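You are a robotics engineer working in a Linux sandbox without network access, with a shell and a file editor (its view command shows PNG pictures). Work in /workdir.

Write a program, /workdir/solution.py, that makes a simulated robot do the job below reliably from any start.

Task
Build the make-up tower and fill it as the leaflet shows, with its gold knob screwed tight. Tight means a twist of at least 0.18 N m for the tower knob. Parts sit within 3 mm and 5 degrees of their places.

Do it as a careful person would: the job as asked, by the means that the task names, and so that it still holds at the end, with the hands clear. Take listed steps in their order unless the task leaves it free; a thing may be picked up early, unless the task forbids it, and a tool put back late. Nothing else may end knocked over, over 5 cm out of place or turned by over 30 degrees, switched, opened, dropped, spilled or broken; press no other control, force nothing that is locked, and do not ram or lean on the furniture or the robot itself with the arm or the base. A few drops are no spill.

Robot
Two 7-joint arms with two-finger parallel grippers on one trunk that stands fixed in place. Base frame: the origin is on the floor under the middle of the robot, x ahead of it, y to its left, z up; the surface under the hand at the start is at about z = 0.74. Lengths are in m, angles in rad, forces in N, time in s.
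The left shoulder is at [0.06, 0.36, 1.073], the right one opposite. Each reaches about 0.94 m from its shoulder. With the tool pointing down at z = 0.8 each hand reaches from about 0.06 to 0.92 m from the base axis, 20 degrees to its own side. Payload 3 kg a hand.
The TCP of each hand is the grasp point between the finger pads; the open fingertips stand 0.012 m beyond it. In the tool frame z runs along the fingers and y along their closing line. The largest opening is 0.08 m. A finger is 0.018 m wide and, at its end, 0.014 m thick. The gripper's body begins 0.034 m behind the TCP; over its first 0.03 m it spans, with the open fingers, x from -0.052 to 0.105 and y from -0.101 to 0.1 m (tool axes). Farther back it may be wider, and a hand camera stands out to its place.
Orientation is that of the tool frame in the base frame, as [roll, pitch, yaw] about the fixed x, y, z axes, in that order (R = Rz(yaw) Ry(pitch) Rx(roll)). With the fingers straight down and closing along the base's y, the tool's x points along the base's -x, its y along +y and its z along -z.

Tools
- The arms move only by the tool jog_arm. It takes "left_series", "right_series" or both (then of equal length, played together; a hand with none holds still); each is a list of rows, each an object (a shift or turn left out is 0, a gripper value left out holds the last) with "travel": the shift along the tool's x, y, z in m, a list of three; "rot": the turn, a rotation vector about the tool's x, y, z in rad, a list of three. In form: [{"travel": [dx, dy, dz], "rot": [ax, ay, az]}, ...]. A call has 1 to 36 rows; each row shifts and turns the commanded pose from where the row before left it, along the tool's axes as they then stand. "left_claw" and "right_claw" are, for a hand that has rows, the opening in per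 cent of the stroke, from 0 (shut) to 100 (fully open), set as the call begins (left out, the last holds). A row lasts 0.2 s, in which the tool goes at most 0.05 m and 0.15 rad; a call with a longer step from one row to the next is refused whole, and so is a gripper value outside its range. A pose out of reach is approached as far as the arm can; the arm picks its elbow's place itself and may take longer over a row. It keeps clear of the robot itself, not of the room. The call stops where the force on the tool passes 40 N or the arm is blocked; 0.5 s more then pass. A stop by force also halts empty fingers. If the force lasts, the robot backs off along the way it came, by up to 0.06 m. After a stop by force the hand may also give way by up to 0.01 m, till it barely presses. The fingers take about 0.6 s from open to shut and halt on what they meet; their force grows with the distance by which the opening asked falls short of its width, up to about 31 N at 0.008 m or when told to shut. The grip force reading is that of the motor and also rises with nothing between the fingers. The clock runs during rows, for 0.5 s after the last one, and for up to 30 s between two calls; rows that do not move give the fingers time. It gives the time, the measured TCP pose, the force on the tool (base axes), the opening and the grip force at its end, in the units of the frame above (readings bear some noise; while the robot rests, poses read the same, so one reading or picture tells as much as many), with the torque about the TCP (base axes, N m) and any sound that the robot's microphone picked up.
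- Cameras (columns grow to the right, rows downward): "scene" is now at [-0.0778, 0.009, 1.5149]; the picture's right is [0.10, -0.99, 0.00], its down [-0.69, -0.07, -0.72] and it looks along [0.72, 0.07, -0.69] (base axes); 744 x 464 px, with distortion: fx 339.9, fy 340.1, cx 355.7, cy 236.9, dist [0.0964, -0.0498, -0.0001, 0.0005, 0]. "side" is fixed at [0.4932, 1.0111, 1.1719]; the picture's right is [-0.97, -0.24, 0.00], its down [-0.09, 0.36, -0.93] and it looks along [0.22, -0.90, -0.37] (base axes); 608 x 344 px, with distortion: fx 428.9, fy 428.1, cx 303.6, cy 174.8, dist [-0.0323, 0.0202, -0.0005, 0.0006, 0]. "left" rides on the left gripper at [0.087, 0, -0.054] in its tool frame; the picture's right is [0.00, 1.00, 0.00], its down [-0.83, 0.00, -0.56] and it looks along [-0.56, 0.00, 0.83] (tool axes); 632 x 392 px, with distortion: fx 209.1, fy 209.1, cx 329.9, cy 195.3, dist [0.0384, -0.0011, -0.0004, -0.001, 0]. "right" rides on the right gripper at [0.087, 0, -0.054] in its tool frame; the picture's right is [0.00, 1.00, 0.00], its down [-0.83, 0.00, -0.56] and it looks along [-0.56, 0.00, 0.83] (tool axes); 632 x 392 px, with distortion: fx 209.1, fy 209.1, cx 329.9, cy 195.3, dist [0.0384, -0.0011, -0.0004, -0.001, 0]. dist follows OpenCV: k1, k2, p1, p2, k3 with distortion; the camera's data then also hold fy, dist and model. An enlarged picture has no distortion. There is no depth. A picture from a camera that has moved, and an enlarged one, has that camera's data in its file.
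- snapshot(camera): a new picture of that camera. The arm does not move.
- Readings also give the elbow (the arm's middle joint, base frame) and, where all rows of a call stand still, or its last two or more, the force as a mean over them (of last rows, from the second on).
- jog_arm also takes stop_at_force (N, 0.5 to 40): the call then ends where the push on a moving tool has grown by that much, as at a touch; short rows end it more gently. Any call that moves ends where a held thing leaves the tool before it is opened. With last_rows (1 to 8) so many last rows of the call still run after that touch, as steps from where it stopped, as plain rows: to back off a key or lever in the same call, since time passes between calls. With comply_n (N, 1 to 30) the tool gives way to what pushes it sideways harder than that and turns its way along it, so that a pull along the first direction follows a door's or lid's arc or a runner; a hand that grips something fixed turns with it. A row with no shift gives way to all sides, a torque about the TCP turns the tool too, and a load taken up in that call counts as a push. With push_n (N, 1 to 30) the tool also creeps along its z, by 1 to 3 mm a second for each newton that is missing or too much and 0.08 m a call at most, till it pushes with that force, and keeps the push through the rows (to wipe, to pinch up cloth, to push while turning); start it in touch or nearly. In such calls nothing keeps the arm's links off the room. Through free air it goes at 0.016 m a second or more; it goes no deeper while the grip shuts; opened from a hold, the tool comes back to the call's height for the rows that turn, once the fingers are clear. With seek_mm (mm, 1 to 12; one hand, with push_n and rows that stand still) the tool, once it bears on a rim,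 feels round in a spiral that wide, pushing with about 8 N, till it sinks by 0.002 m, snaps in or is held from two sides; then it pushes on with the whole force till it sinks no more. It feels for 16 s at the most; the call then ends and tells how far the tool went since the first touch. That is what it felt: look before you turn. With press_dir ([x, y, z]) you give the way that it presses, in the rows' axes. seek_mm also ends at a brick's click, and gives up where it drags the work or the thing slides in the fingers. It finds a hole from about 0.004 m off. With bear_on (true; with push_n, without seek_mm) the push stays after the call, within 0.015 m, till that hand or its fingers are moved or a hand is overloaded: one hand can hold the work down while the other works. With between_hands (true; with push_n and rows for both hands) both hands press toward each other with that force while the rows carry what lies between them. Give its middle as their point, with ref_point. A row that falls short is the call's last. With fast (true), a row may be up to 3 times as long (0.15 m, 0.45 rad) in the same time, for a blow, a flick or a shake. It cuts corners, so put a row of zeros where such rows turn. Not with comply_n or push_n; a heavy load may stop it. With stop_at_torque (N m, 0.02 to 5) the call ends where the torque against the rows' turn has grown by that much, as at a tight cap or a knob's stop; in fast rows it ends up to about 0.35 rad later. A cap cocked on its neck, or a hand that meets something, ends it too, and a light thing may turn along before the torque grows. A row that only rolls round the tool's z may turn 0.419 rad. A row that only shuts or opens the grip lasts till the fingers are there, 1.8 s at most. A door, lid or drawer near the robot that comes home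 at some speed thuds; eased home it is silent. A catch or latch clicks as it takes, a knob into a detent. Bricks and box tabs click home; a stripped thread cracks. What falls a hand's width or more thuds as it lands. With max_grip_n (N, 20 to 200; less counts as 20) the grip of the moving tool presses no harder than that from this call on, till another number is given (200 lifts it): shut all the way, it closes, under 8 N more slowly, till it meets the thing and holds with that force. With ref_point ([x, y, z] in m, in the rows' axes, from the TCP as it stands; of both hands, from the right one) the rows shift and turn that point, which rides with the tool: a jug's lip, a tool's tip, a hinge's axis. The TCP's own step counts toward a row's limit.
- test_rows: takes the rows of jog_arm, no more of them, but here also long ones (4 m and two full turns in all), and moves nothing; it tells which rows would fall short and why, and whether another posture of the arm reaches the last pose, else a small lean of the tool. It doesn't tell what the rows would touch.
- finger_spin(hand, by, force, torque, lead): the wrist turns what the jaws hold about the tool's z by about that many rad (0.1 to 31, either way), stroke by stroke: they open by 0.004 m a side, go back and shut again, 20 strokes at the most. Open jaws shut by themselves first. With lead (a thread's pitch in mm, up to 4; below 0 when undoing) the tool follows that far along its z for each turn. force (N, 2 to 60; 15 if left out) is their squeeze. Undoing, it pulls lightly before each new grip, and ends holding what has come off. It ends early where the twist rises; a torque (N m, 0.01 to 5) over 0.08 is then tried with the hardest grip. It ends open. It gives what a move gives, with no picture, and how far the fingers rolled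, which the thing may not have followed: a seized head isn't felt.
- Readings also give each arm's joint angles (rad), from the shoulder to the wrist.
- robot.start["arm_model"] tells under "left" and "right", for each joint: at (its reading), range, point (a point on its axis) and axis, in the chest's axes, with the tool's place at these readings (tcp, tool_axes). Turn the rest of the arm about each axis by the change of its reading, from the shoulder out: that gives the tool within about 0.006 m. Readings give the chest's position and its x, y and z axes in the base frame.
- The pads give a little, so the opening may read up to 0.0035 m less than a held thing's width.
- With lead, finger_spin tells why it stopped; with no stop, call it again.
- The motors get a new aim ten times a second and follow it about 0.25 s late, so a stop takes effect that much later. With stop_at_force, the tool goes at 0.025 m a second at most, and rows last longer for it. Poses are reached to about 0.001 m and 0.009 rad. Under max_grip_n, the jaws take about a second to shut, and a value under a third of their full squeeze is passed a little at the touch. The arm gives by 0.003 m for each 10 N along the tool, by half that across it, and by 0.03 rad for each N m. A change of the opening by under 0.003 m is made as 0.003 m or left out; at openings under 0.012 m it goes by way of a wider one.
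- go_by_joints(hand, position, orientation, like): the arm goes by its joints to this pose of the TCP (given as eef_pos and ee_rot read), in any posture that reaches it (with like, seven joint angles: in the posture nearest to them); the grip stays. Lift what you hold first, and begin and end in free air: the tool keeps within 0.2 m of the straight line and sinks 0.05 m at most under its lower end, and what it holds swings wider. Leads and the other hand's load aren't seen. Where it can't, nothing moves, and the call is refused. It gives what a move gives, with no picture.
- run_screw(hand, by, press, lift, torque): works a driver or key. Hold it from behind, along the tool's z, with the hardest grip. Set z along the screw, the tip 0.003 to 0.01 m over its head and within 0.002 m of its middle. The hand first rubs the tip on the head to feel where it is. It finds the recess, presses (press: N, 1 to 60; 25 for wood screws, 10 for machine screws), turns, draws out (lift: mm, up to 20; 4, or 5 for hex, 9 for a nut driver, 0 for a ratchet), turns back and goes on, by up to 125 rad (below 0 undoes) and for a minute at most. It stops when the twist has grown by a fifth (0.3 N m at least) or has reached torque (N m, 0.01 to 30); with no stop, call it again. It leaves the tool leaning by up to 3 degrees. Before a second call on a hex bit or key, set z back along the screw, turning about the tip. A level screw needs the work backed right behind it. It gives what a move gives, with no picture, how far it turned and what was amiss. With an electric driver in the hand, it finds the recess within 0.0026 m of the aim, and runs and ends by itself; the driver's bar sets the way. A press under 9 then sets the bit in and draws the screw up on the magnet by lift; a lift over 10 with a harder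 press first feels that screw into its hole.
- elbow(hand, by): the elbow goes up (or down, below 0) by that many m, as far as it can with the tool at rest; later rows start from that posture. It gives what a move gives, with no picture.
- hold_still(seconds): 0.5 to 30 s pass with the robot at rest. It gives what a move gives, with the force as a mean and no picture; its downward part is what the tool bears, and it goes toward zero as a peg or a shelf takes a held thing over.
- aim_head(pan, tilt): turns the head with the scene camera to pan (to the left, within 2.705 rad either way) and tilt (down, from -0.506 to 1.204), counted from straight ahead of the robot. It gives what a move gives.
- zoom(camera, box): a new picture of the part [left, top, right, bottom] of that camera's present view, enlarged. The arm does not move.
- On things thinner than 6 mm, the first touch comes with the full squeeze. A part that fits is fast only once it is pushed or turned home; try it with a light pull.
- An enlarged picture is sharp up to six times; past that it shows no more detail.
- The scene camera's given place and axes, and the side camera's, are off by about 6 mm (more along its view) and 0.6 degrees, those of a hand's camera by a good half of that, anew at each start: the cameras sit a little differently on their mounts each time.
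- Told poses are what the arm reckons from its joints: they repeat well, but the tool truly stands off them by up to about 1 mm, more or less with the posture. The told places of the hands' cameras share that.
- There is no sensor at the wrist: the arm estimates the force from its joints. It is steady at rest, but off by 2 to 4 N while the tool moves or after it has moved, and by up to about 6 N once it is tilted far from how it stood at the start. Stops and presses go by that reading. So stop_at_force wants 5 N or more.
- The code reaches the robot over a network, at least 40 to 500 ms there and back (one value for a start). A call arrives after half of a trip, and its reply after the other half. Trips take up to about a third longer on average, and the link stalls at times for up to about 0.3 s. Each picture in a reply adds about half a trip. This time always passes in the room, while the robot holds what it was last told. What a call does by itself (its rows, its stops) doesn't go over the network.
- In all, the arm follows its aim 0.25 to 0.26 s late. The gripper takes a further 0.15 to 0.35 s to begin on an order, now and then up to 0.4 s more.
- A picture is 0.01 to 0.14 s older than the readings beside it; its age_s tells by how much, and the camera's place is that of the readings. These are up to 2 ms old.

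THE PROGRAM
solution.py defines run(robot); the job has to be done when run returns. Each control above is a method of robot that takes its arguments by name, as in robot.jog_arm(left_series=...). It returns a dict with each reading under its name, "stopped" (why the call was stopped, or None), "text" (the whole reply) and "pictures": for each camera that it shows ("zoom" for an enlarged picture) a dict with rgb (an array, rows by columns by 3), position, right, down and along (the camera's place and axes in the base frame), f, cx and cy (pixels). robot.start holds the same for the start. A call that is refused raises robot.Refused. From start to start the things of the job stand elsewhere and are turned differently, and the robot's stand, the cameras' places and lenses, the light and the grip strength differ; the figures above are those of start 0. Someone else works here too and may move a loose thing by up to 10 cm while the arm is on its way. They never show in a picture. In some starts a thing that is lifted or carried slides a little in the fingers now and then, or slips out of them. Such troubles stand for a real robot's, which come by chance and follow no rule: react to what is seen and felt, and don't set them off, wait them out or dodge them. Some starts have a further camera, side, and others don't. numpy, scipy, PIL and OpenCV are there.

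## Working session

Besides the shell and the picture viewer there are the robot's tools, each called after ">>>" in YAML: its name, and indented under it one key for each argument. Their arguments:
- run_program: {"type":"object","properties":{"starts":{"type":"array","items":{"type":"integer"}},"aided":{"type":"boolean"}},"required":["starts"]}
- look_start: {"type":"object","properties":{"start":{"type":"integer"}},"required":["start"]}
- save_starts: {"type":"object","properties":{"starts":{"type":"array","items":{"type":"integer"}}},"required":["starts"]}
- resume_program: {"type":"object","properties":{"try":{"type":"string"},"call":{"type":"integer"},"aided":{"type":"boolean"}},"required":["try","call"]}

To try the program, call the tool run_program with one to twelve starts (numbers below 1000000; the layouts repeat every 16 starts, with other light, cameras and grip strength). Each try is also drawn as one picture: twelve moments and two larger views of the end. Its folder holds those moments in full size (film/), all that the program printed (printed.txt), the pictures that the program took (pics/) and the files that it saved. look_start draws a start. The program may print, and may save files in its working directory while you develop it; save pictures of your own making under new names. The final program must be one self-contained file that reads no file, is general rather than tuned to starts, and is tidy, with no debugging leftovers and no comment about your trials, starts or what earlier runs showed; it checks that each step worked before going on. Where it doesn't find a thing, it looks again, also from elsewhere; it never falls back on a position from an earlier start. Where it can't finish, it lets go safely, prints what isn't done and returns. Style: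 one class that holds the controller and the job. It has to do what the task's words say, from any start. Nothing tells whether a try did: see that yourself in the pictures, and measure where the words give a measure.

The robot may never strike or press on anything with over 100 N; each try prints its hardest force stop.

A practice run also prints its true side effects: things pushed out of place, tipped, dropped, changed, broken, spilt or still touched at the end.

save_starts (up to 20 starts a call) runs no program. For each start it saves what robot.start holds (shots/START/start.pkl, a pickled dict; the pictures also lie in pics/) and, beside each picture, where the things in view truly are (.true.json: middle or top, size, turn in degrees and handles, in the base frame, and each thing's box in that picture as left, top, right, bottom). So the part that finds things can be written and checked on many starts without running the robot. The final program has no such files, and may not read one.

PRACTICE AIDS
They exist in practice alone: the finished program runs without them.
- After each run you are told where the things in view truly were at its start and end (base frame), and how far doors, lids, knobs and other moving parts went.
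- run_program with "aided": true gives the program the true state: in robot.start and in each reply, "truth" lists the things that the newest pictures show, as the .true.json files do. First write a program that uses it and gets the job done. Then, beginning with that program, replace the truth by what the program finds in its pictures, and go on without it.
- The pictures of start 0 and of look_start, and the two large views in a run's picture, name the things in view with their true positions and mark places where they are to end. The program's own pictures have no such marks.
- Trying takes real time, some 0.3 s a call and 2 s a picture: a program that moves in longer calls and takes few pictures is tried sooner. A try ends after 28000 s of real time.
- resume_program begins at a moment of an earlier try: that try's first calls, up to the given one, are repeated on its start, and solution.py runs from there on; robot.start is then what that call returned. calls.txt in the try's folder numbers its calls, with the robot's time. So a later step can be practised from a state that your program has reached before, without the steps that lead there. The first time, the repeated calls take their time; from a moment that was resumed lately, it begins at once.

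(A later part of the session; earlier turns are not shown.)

```bash
cd /workdir && cat src/c_room.py; cat dev/devlog.py
```

```text
# ------------------------------------------------------------------ room for the hands

FINGERS_DOWN = np.diag([-1.0, 1.0, -1.0])
FOREIGN_HEIGHT = 300.0
ROW_SHIFT, ROW_TURN = 45.0, 0.135
USUAL_ROOM, TIGHT_ROOM = 2.5, 0.8
LEAST_SPARE_REACH, LEAST_BEND = 8.0, -0.15
UPPER_ARM, FOREARM, FOREARM_KINK = 326.6, 392.8, 0.21


def tool_axes(yaw, tilt=0.0):
    """Fingers down and closing along the level direction yaw + 90 degrees, then tilted about that."""
    return about_z(yaw) @ rotation_of([0, -tilt, 0]) @ FINGERS_DOWN


def wrist_of(hand, tool):
    """The wrist's middle, and the direction from there out to the tool's axis."""
    on_axis = tool[:3, 3] - 207 * tool[:3, 2]
    outward = on_axis - hand.shoulder
    outward = outward - (outward @ tool[:3, 2]) * tool[:3, 2]
    outward /= np.linalg.norm(outward)
    return on_axis - 88 * outward, outward


def spare_reach(hand, tool):
    return 717 - np.linalg.norm(wrist_of(hand, tool)[0] - hand.shoulder)


def within_reach(hand, tool):
    """The pose, drawn in toward the shoulder as far as it takes to reach it."""
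    inward = (hand.shoulder - tool[:3, 3]) * [1, 1, 0]
    for _ in range(3):
        tool = shifted(tool, inward / np.linalg.norm(inward) * max(0, LEAST_SPARE_REACH - spare_reach(hand, tool)))
    return tool


def wrist_roll(hand, tool):
    """The last joint's angle from the middle of its range, anticlockwise as seen from above."""
    outward = wrist_of(hand, tool)[1] @ tool[:3, :3]
    return wrap(np.arctan2(-outward[1], -outward[0]) + hand.side * QUARTER / 2)


def wrist_bend(hand, tool):
    """The sine of the angle by which the tool is bent down from the forearm while the elbow is up.
    Below 0 the arm has to swing its elbow aside or to turn its wrist over."""
    x, y, z = wrist_of(hand, tool)[0] - hand.shoulder
    span = np.linalg.norm([x, y, z])
    slope = np.arcsin(-z / span) + np.arccos(min(1, (span ** 2 + FOREARM ** 2 - UPPER_ARM ** 2) / (2 * FOREARM * span))) + FOREARM_KINK
    return -tool[:3, 2] @ [*polar(np.sin(slope), np.arctan2(y, x)), np.cos(slope)]


def wound_heading(hand, tool):
    """The tool's heading, counted on so that the wrist's stop never lies between two such headings."""
    x, y, _ = tool[:3, 3] - hand.shoulder
    near = np.arctan2(y, x) + wrist_roll(hand, tool) - hand.side * QUARTER / 2
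    return near + wrap(heading(tool) - near)


def between(hand, start, goal, shares):
    """Poses on the straight way from one tool pose to another."""
    first, last = wound_heading(hand, start), wound_heading(hand, goal)
    upright = about_z(-first) @ start[:3, :3]
    tipping = vector_of(upright.T @ about_z(-last) @ goal[:3, :3])
    return [pose_of(start[:3, 3] + share * (goal[:3, 3] - start[:3, 3]),
                    about_z(first + share * (last - first)) @ upright @ rotation_of(share * tipping)) for share in shares]


def rows_needed(hand, start, goal, row_shift=ROW_SHIFT):
    first, last = wound_heading(hand, start), wound_heading(hand, goal)
    tipping = np.linalg.norm(vector_of(start[:3, :3].T @ about_z(first - last) @ goal[:3, :3]))
    return max(distance(start, goal) / row_shift, (abs(last - first) + tipping) / ROW_TURN)


def paced(hand, way, row_shift=ROW_SHIFT):
    """The poses, a row apart, in which the tool follows a way with a gentle start and stop."""
    marks = np.cumsum([0] + [rows_needed(hand, *leg, row_shift) + 1e-9 for leg in zip(way, way[1:])])
    count = 1 if marks[-1] < 0.4 else int(np.ceil(marks[-1])) + 2
    speeds = np.minimum(1, np.minimum(1 + np.arange(count), count - np.arange(count)) / 2.5)
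    places = np.interp(np.cumsum(speeds) / speeds.sum() * marks[-1], marks, np.arange(len(way)))
    legs = np.minimum(places.astype(int), len(way) - 2)
    return [between(hand, way[leg], way[leg + 1], [place - leg])[0] for place, leg in zip(places, legs)]


def box_points(xs, ys, zs, step):
    axes = [np.linspace(low, high, 1 + int(np.ceil(abs(high - low) / step))) for low, high in (xs, ys, zs)]
    points = lattice(*axes)
    return points[((points == points.min(0)) | (points == points.max(0))).any(1)]


def hand_points(gap, step=5.0, stroke=0.0):
    """Points on the outside of a hand with its camera, in the tool frame, and of what its fingers sweep in a stroke."""
    fingers = [box_points((-width, width), (side * (gap - stroke) / 2, side * (gap / 2 + depth)), zs, step)
               for side in (-1, 1) for width, depth, zs in ((9, 14, (-8, 12)), (10.5, 21, (-20, -8)), (10.5, 27, (-34, -20)))]
    body = [box_points(*box, 2 * step) for box in (
        ((-22, 22), (-102, 102), (-48, -34)), ((-30, 30), (-106, 106), (-100, -48)), ((-53, -22), (-45, 45), (-70, -44)),
        ((45, 70), (-30, 30), (-70, -43)), ((70, 106), (-30, 30), (-90, -49)))]
    flange = box_points((-45, 45), (-45, 45), (-190, -110), 5 * step)
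    return np.vstack([*fingers, *body, flange])


def arm_points(hand, tool, points):
    """A hand's points in the base frame, with the underside of its wrist."""
    wrist = wrist_of(hand, tool)[0]
    return np.vstack([apply(tool, points), wrist + lattice((-50, 0, 50), (-50, 0, 50), [-65])])


def uprights(things):
    """The things as upright walls: rows of the two ends on the table, the half thickness and the top."""
    rows = []
    for thing in things:
        for solid in thing.model.solids:
            top = apply(thing.pose, corners(solid))[:, 2].max()
            if solid.round and solid.hole > 50:
                rim = apply(thing.pose, np.c_[polar((solid.radius + solid.hole) / 2, np.linspace(0, TURN, 21)), np.full(21, solid.z1)])
                rows += [[*first[:2], *second[:2], 3.5, max(first[2], second[2])] for first, second in zip(rim, rim[1:])]
            elif solid.round:
                ends = apply(thing.pose, np.array([[*solid.at, solid.z0], [*solid.at, solid.z1]]))
                rows.append([*ends[0, :2], *ends[1, :2], solid.radius, top])
            else:
                middle = apply(thing.pose, solid.axes @ (solid.low + solid.high) / 2)[:2]
                halves = (thing.pose[:3, :3] @ solid.axes * (solid.high - solid.low) / 2).T[:, :2]
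                longest, across, _ = sorted(halves, key=np.linalg.norm, reverse=True)
                strips = cell_centres(-1, 1, 10 / max(np.linalg.norm(across), 5))
                for centre in middle + strips[:, None] * across:
                    rows.append([*(centre - longest), *(centre + longest), np.linalg.norm(across) / len(strips), top])
    return np.array(rows).reshape(-1, 6)


def foreign_uprights(cells):
    """The outline of whatever else stands on the table, as tall posts."""
    outlines = cv2.findContours(cells.astype(np.uint8), cv2.RETR_EXTERNAL, cv2.CHAIN_APPROX_NONE)[0]
    spots = [MAP_CELLS.reshape(*MAP_SHAPE, 3)[row, column, :2] for outline in outlines for column, row in outline[::3, 0]]
    return np.array([[*spot, *spot, 10, TABLE_Z + FOREIGN_HEIGHT] for spot in spots]).reshape(-1, 6)


def beyond_table_ends(table):
    """The cells to the left and right of the table, where a wall or furniture may stand."""
    near = cv2.dilate(table.astype(np.uint8), np.ones((21, 21), np.uint8)).astype(bool)
    return ~near & (np.abs(MAP_CELLS[:, 1]) > 600).reshape(MAP_SHAPE)


def sideways_gaps(points, walls):
    """The level distance from each point to each wall."""
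    span = walls[:, 2:4] - walls[:, :2]
    x, y = points[:, :1] - walls[:, 0], points[:, 1:2] - walls[:, 1]
    along = np.clip((x * span[:, 0] + y * span[:, 1]) / ((span ** 2).sum(1) + 1e-9), 0, 1)
    return np.hypot(x - along * span[:, 0], y - along * span[:, 1]) - walls[:, 4]


def walls_near(points, walls, margin):
    middle = (points.min(0) + points.max(0))[None] / 2
    return walls[sideways_gaps(middle, walls)[0] < np.linalg.norm((points - middle)[:, :2], axis=1).max() + margin]


def clearance(points, walls, most=15.0):
    """How far the points are from the walls, here and all the way straight up."""
    walls = walls_near(points, walls[walls[:, 5] > points[:, 2].min() - most], most)
    if not len(walls):
        return most
    points = points[points[:, 2] < walls[:, 5].max() + most]
    beside, above = sideways_gaps(points, walls), points[:, 2:] - walls[:, 5]
    return np.where((beside > 0) & (above > 0), np.hypot(beside, above), np.maximum(beside, above)).min(initial=most)


def lift_needed(points, walls, floor, margin=14.0):
    """How far the points must rise to pass over the walls and to stay above the floor."""
    walls = walls_near(points, walls, margin)
    rise = (walls[:, 5] + margin - points[:, 2:])[sideways_gaps(points, walls) < margin]
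    return rise.max(initial=floor - points[:, 2].min())


def awkwardness(hand, tool, points, walls, least_room=USUAL_ROOM):
    """What a pose costs a hand in room, reach, roll and bend; infinite where it cannot be taken."""
    spare = min(spare_reach(hand, tool), spare_reach(hand, shifted(tool, UP * max(30, 900 - tool[2, 3]))))
    if spare < LEAST_SPARE_REACH:
        return np.inf
    roll, bend = abs(wrist_roll(hand, tool)), wrist_bend(hand, tool)
    if roll > 2.6 or bend < LEAST_BEND:
        return np.inf
    points = arm_points(hand, tool, points)
    behind_fingers = (points - tool[:3, 3]) @ tool[:3, 2] < -30
    room = min(clearance(points, walls), points[behind_fingers, 2].min() - TABLE_Z)
    if room < least_room or points[:, 2].min() < TABLE_Z - 1:
        return np.inf
    return (15 - room) / 4 + max(0, 40 - spare) / 15 + 0.15 * roll ** 2 + 10 * max(0, 0.2 - bend)


def arch_over(heights):
    """The lowest curve without dips that passes over evenly spaced heights."""
    arch = np.array(heights, float)
    for first in range(len(arch)):
        for last in range(first + 2, len(arch)):
            arch[first:last + 1] = np.maximum(arch[first:last + 1], np.linspace(heights[first], heights[last], last - first + 1))
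    return arch


def way_over(hand, goal, points, walls, floor):
    """Tool poses from above the hand's aim to above the goal that keep in reach and the points over the walls."""
    way = between(hand, hand.aim, goal, np.linspace(0, 1, 2 + int(2 * rows_needed(hand, hand.aim, goal))))
    for _ in range(4):
        heights = [pose[2, 3] + max(0, lift_needed(arm_points(hand, pose, points), walls, floor)) for pose in way]
        way = [shifted(pose, UP * (height - pose[2, 3])) for pose, height in zip(way, arch_over(heights))]
        if all(spare_reach(hand, pose) > LEAST_SPARE_REACH - 4 for pose in way[1:]):
            break
        way[1:] = [within_reach(hand, pose) for pose in way[1:]]
    return way


# ------------------------------------------------------------------ the leaflet

def step_of(kind, parent, places, depth, hover=None, beyond=4.0, proud=2.0):
    """Parts of this kind go to the places on the parent and slide home by depth. They are lined up at the
    height hover and pushed toward a point beyond their place, and may then stand proud of it by so much."""
    return Record(kind=kind, parent=parent, places=places, depth=depth, hover=hover or depth + 3, beyond=beyond, proud=proud)


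STEPS = [
    step_of('pot', 'base', [pose_of((*at, 12)) for at in RINGS], 7),
    step_of('divider', 'base', [pose_of((*polar(65.9, turn), 12), about_z(turn)) for turn in AXES], 10.3, hover=21),
    step_of('column', 'base', [pose_of((0, 0, 12))], 22),
    step_of('large tier', 'base', [pose_of((0, 0, 82))], 18),
    step_of('bottle', 'large tier', [pose_of((*at, 5.3)) for at in RINGS], 10.5, beyond=1.5),
    step_of('small tier', 'large tier', [pose_of((0, 0, 62))], 42),
    step_of('knob', 'large tier', [pose_of((0, 0, 92))], 11, beyond=1, proud=13),
    step_of('lipstick', 'small tier', [pose_of((*at, 5)) for at in CUPS], 11, beyond=1.5),
]
COUNTS = {'base': 1, 'large tier': 1, 'small tier': 1, 'rack': 1, 'divider': 4, 'column': 1, 'pot': 4,
          'lipstick': 4, 'bottle': 4, 'knob': 1}


def hold_of(height, width, flat=None, at=(0, 0), squeeze=200):
    """Where a part is gripped: how high on it, the width and place of what the fingers close on,
    the axis across its faces if that is flat, and the hardest squeeze that it bears, in N."""
    opening = max(width + 9, 16)
    return Record(height=height, width=width, flat=flat, at=at, squeeze=squeeze, opening=opening,
                  points=hand_points(opening, stroke=(opening - width) * (width > 44)))


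# Holds of standing parts; the height is that of the fingertips.
HOLDS = {'base': hold_of(21.8, 16, 'y'), 'pot': hold_of(20, 43, squeeze=20), 'divider': hold_of(24, 4, 'y'),
         'column': hold_of(49, 32), 'large tier': hold_of(65, 16, 'y'), 'bottle': hold_of(38.5, 16, squeeze=28),
         'small tier': hold_of(16.8, 30), 'knob': hold_of(3, 29), 'lipstick': hold_of(47.5, 20, squeeze=28)}
# Holds by which a part that stands too far away, or too close to another, is fetched to a better place.
FETCHING_HOLDS = {'small tier': hold_of(6.5, 26, at=CUPS[0]), 'large tier': hold_of(7.5, 33.4, at=RINGS[0]), 'divider': hold_of(14, 70, 'x')}
# Holds of fallen parts; the height is that at which the pads touch.
FALLEN_HOLDS = {
    'base': [hold_of(29, 16, axis) for axis in 'xy'],
    'pot': [hold_of(height, 43, squeeze=20) for height in (10, 20, 32)] + [hold_of(20, 40, 'z', squeeze=20)],
    'divider': [*[hold_of(height, 70, 'x') for height in (8, 14, 20, 26, 32)], hold_of(10, 4, 'y'), hold_of(35, 4, 'y'), hold_of(22.7, 45.4, 'z')],
    'column': [hold_of(height, 32) for height in (15, 35, 58)],
    'large tier': [hold_of(77, 16, axis) for axis in 'xy'],
    'bottle': [hold_of(height, width, squeeze=28) for height, width in ((10, 27), (22, 27), (32, 27), (48, 16))] + [hold_of(27, 54, 'z', squeeze=28)],
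    'small tier': [hold_of(25, 30)],
    'knob': [hold_of(height, 29) for height in (5, 10, 15)] + [hold_of(11, 22, 'z')],
    'lipstick': [hold_of(height, 20, squeeze=28) for height in (12, 34, 54)] + [hold_of(34, 68, 'z', squeeze=28)],
}
LYING_COST = 25
TILTS = [0, 0.2, -0.2, 0.4, -0.4, 0.6, -0.6, 0.8, -0.8, 1.0, -1.0]

# How far a fit may shift and turn a part, in mm and rad.
STANDING = (6, 6, 0.3, 0.001, 0.001, 0.15)
STANDING_HIGH = (6, 6, 0.5, 0.002, 0.002, 0.1)
STANDING_STILL = (1, 1, 0.2, 0.001, 0.001, 0.01)
TWISTED = (3, 3, 0.5, 0.003, 0.003, 0.05)
SEATED = (1, 1, 0.5, 0.01, 0.01, 0.05)
IN_SLOT = (1.5, 1, 0.5, 0.01, 0.005, 0.02)
HELD = (0.1, 0.1, 2, 0.003, 0.03, 0.02)


def make_thing(kind, pose):
    return Record(kind=kind, model=MODELS[kind], pose=pose, parent=None)


def on_table(pose):
    """A pose stood upright on the table."""
    return pose_of((*pose[:2, 3], TABLE_Z), about_z(heading(pose)))


def settled(pose):
    """A pose, stood upright on the table if it nearly does so."""
    return on_table(pose) if lean(pose) < 0.1 and pose[2, 3] < TABLE_Z + 4 else pose


def stances_of(shape):
    """The upright poses at the table's origin in which a part is looked for."""
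    lopsided = shape.period > QUARTER or shape is MODELS['small tier']
    return [pose_of(UP * TABLE_Z, about_z(turn)) for turn in (cell_centres(0, shape.period, 0.3) if lopsided else [0])]


def has_fallen(thing):
    return lean(thing.pose) > (0.3 if thing.kind == 'divider' else 0.1)


def centre_of(thing):
    return apply(thing.pose, thing.model.centre)


def stands_in(thing, slot):
    return thing.kind == 'divider' and not has_fallen(thing) and distance(thing.pose, slot) < 8


def shows_turn(thing):
    """Whether a turn about the vertical changes how a thing looks."""
    return thing.model.period > 0 or np.sin(lean(thing.pose)) > 0.3


def shows_edge_only(thing, hold):
    """Whether the camera of a hand that takes this hold sees a thing edge on."""
    return thing.kind == 'divider' and hold.flat == 'y'


def sits_at(thing, place):
    """Whether a part is where it belongs, and upright and turned as it should be."""
    turn = wrap(heading(thing.pose) - heading(place), thing.model.period) if thing.model.period else 0
    return distance(thing.pose, place) < 3 and lean(thing.pose) < 0.07 and abs(turn) < 0.085


def grips_of(shape, hold, tilt):
    """The different tool poses, in the part's frame, in which the fingers can close on a hold with this tilt."""
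    height = hold.height + 12 * np.cos(tilt) + 9 * abs(np.sin(tilt))
    span = 0.1 if hold.flat or not shape.period else TURN if any(hold.at) else shape.period
    grips = [pose_of((*hold.at, height), tool_axes(yaw + QUARTER * (hold.flat == 'x'), tilt)) for yaw in np.arange(0, span - 0.01, TURN / 24)]
    walls, points = uprights([Record(model=shape, pose=np.eye(4))]), hand_points(hold.opening)
    return [grip for grip in grips if clearance(apply(grip, points), walls) > 0.3]


def centred(hold, grip):
    """A part's pose in the tool frame once the fingers have closed on it and lined it up."""
    at, closing = np.array([*hold.at, hold.height]), grip[1, :3]
    lined_up = np.round(closing) if hold.flat else closing * [1, 1, 0]
    rotation = grip[:3, :3] @ rotation_of(np.cross(lined_up, closing))
    return pose_of(apply(grip, at) * [1, 0, 1] - rotation @ at, rotation)


def turns_of(shape):
    """The turns about its own axis after which a part fits its place again."""
    return [pose_of(rotation=about_z(turn)) for turn in np.arange(0, TURN - 0.01, shape.period or TURN / 24)]


def standing_options(thing, goals, fetching):
    """The ways to take a standing part to one of the goals. Each has a cost, a hold, a grip, and the
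    part's alike poses to choose from where it is taken and where it is put."""
    turns = turns_of(thing.model)
    takes, puts = [thing.pose @ turn for turn in turns], [goal @ turn for goal in goals for turn in turns]
    holds = [(HOLDS[thing.kind], 0)] + [(hold, 6) for kind, hold in FETCHING_HOLDS.items() if fetching and kind == thing.kind]
    return [Record(cost=cost + 8 * abs(tilt), hold=hold, grip=grip, takes=takes, puts=puts)
            for (hold, cost), tilt in product(holds, TILTS if fetching or thing.kind != 'knob' else [0])
            for grip in grips_of(thing.model, hold, tilt)]


def closing_lines(thing, hold):
    """The nearly level directions along which the fingers can close on a hold of a fallen part."""
    axis = thing.pose[:3, 'xyz'.index(hold.flat or 'z')]
    if hold.flat:
        lines = [axis, -axis]
    else:
        across = np.cross(axis, UP + [1e-6, 0, 0])
        lines = [rotation_of(turn * axis) @ across / np.linalg.norm(across) for turn in np.arange(0, TURN, TURN / 12)]
    return [closing for closing in lines if abs(closing[2]) < (0.6 if hold.flat else 0.3)]


def fallen_grips(thing, hold):
    """Tool poses in the frame of a fallen part, each with a cost. The part may lie off the pads'
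    middle, toward their lowest corner, so that the fingers keep above what it lies on."""
    outside = np.vstack([thing.model.hull, thing.model.skin[:, :3]])
    for closing, tilt in product(closing_lines(thing, hold), np.arange(-1.1, 1.11, 0.1)):
        yaw, roll = np.arctan2(-closing[0], closing[1]), np.arcsin(closing[2])
        axes = about_z(yaw) @ rotation_of([roll, 0, 0]) @ tool_axes(0, tilt)
        corner = np.array([9 * np.clip(3 * tilt, -1, 1), 0, 12])
        for share in (0, 0.3, 0.55, 0.87) if hold.flat else (0, 0.3, 0.55):
            grip = inverse(thing.pose) @ pose_of(apply(thing.pose, UP * hold.height) - axes @ (share * corner), axes)
            x, y, z = apply(inverse(grip), outside).T
            if z.min() > -31 and np.abs(y[(np.abs(x) < 10) & (z < 13)]).max(initial=0) < hold.width / 2 + 1:
                yield 2 * share + 4 * tilt ** 2 + 15 * roll ** 2 + abs(hold.height - thing.model.centre[2]) / 60, grip


def settings_down(thing, hold, grip, spots):
    """The ways to set a part down on one of the spots with this grip, as a cost and the part's poses: upright;
    or leaning, if it is squat enough to settle; or else lying, its top not away from the robot, to be stood up later."""
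    leans = [(0, 0)] + [(side * 0.3, 3) for side in (-1, 1) if thing.kind in ('pot', 'knob')]
    if thing.model.radius < 40 and hold.flat != 'y':
        leans += [(side * (QUARTER + off), LYING_COST + 5 * abs(off)) for side in (-1, 1) for off in (0, -0.3, 0.3)]
    upright, face_up = (np.arctan2(-grip[axis, 0], -grip[axis, 2]) for axis in (2, 1))
    tilts = [(wrap(upright + angle), cost) for angle, cost in leans]
    if hold.flat == 'z':
        tilts = [(wrap(face_up, np.pi) if thing.kind == 'divider' else 0, LYING_COST + 3)]
    for tilt, cost in tilts:
        rotation = tool_axes(0, tilt) @ grip[:3, :3].T
        stance = pose_of((*-(rotation @ thing.model.centre)[:2], -(thing.model.hull @ rotation[2]).min()), rotation)
        if abs(tilt) < 1.15 and apply(stance @ grip, hold.points)[:, 2].min() > 0:
            stances = [pose_of(rotation=about_z(turn)) @ stance for turn in np.arange(0, TURN, TURN / 16)]
            yield cost + 4 * tilt ** 2, [spot @ stance for spot in spots for stance in stances if cost < LYING_COST or stance[0, 2] < 0.2]


def righting_trouble(hand, shape, pose, points, walls):
    """What it will cost a hand to get at a part from its top, if that is put down lying."""
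    if lean(pose) < 1:
        return 0
    tool = pose_of(apply(pose, shape.centre) + 15 * UP, tool_axes(np.arctan2(-pose[1, 2], -pose[0, 2]), 0.5))
    return min(10, awkwardness(hand, tool, points, walls))


def fallen_options(thing, spots):
    """The ways to take a fallen part and set it down on one of the spots, the cheapest first."""
    options = [Record(cost=cost + extra, hold=hold, grip=grip, takes=[thing.pose], puts=puts)
               for hold in FALLEN_HOLDS[thing.kind] for cost, grip in fallen_grips(thing, hold)
               for extra, puts in settings_down(thing, hold, grip, spots)]
    return sorted(options, key=lambda option: option.cost)


import pickle, time, atexit
class Dev:
    def __init__(s): s.log=[]; s.t=0; s.n=0; s.calls=0; s.stop=True; s.lines=[]; s.tries=[]
    def begin(s,robot):
        np.set_printoptions(suppress=True,linewidth=200,precision=2)
        s.f=open('log.txt','w'); s.pk=open('fits.pkl','wb'); s.t0=time.time()
        for name in ('jog_arm','zoom','hold_still','finger_spin','test_rows','elbow'):
            def wrapped(fn=getattr(robot,name),**kw):
                s.calls+=1; r=fn(**kw); s.t=r.get('time',s.t) or s.t
                if 'zoom' in r.get('pictures',{}): r['pictures']['zoom']['call']=s.calls
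                return r
            setattr(robot,name,wrapped)
    def say(s,*a):
        print(f'[{s.calls} {s.t:.0f}'+(f' real {time.time()-s.t0:.0f}]' if a[0]=='PICK' else ']'),*[f'{x:.2f}' if isinstance(x,float) else x for x in a],file=s.f); s.f.flush()
    def dump(s,**d): pickle.dump(dict(d,call=s.calls),s.pk); s.pk.flush()
    def view(s,v): return dict(hand=v.hand.name,tool=v.tool,gap=v.gap,mount=v.hand.mount,focal=v.focal,centre=v.centre,call=v.call,colour=v.hand.table_colour)
    def jog(s,b,hand,goal,n,opt):
        e=inverse(goal)@hand.tool
        s.say('  jog',hand.name[0],n,goal[:3,3].round(),'err',(hand.tool-goal)[:3,3],(1000*vector_of(e[:3,:3])).round(),'F',np.array(b.reply[hand.name+'_force']),'gap',hand.gap,{k[-4:]:round(v,1) for k,v in opt.items()},b.reply['stopped'] or '')
        if 'blocked' in b.reply['text'] or 'out of reach' in b.reply['text']: s.say('NOTE',b.reply['text'].replace(chr(10),' | '))
    def elbow(s,b,hand,tag): s.say('  elbow',tag,hand.name[0],hand.elbow.round(),np.array(b.reply[hand.name+'_joint angles']),(hand.tool-hand.aim)[:3,3],b.reply['stopped'] or '')
    def fit(s,b,tag,thing,views,fit,frame=None):
        R=(frame if frame is not None else pose_of(rotation=about_z(heading(views[-1].tool))))[:3,:3]
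        s.say(' ',tag,thing.kind,'d',(fit.pose-thing.pose)[:3,3]@R,(1000*vector_of(fit.pose[:3,:3]@thing.pose[:3,:3].T)@R).round(),'z',fit.pose[2,3],'sup',float(fit.support),fit.count)
        s.dump(tag=tag,kind=thing.kind,before=thing.pose,pose=fit.pose,support=fit.support,views=[s.view(v) for v in views],others=[(t.kind,t.pose) for t in b.in_sight(thing)])
    def around(s,thing,score):
        if score<0.15: s.say('  around',thing.kind,thing.pose[:2,3].round(),float(score))
    def adopt(s,kind,fits,likely,last):
        if likely:
            b=max(likely,key=lambda f:f.colour+f.support); s.lines.append(f'{kind[:3]}{b.colour*100:.0f}/{b.support*100:.0f}'); fits=[f for f in fits if f is not b]
        if fits and (last or not likely):
            b=max(fits,key=lambda f:f.colour+f.support); s.lines.append(f'({"" if likely else kind[:3]}{b.colour*100:.0f}/{b.support*100:.0f})')
    def survey(s,b,views):
        s.say('survey',' '.join(s.lines),'missing',{k:b.missing(k) for k in COUNTS if b.missing(k)}); s.lines=[]
        s.dump(tag='survey',views=[s.view(v) for v in views],loose=[(t.kind,t.pose) for t in b.loose],tower=[(t.kind,t.pose) for t in b.tower])
    def fallen(s,b,thing,views,fit):
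        kind,spot=thing.kind,centre_of(thing)
        s.say('NOTE fallen',kind,spot.round(),'->',fit.pose[:3,3].round(1),'axis',fit.pose[:3,2],'col',float(fit.colour),'sup',float(fit.support),fit.count)
        s.say('   tries',' | '.join(s.tries)); s.tries=[]
        s.dump(tag='fallen',kind=kind,spot=spot,guess=thing.pose,pose=fit.pose,views=[s.view(v) for v in views],others=[(t.kind,t.pose) for t in b.in_sight()])
    def map(s,b,table,foreign): s.dump(tag='map',table=table,foreign=foreign)
    def plan(s,b,p):
        s.say('PICK',p.thing.kind,p.hand.name,p.take[:3,3].round(),'->',p.put[:3,3].round(),'h',p.hold.height,p.hold.flat,'leans',float(lean(p.take)),float(lean(p.put)),'tools',float(lean(p.take@p.grip@np.diag([1,-1,-1,1]))),float(lean(p.put@p.grip@np.diag([1,-1,-1,1]))),'cost',float(p.cost),'tilt',float(np.arccos(np.clip(-p.grip[2,2],-1,1))),'yaws',float(heading(p.take@p.grip)),float(heading(p.put@p.grip)))
    def press(s,b,hand,goal):
        now=hand.tool@hand.grip; R=about_z(heading(hand.tool))
        s.say(' PRESS',hand.part.kind,(now-goal)[:3,3]@R,(1000*vector_of(now[:3,:3]@goal[:3,:3].T)@R).round(),'F',np.array(b.reply[hand.name+'_force'])@R)
    def setback(s,b,e):
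        s.say('SETBACK',e); s.dump(tag='state',loose=[(t.kind,t.pose) for t in b.loose],tower=[(t.kind,t.pose) for t in b.tower],foreign=b.foreign,free=b.free_cells,hands=[(h.tool,h.part and h.part.kind,h.grip) for h in b.hands]); s.n+=1
        if s.n>DEV_SETBACKS: globals()['MOST_SETBACKS_IN_A_ROW']=0
DEV=Dev(); DEV_SETBACKS=15
_make_view=make_view
def make_view(picture,hand):
    v=_make_view(picture,hand); v.call=picture.get('call'); return v
```

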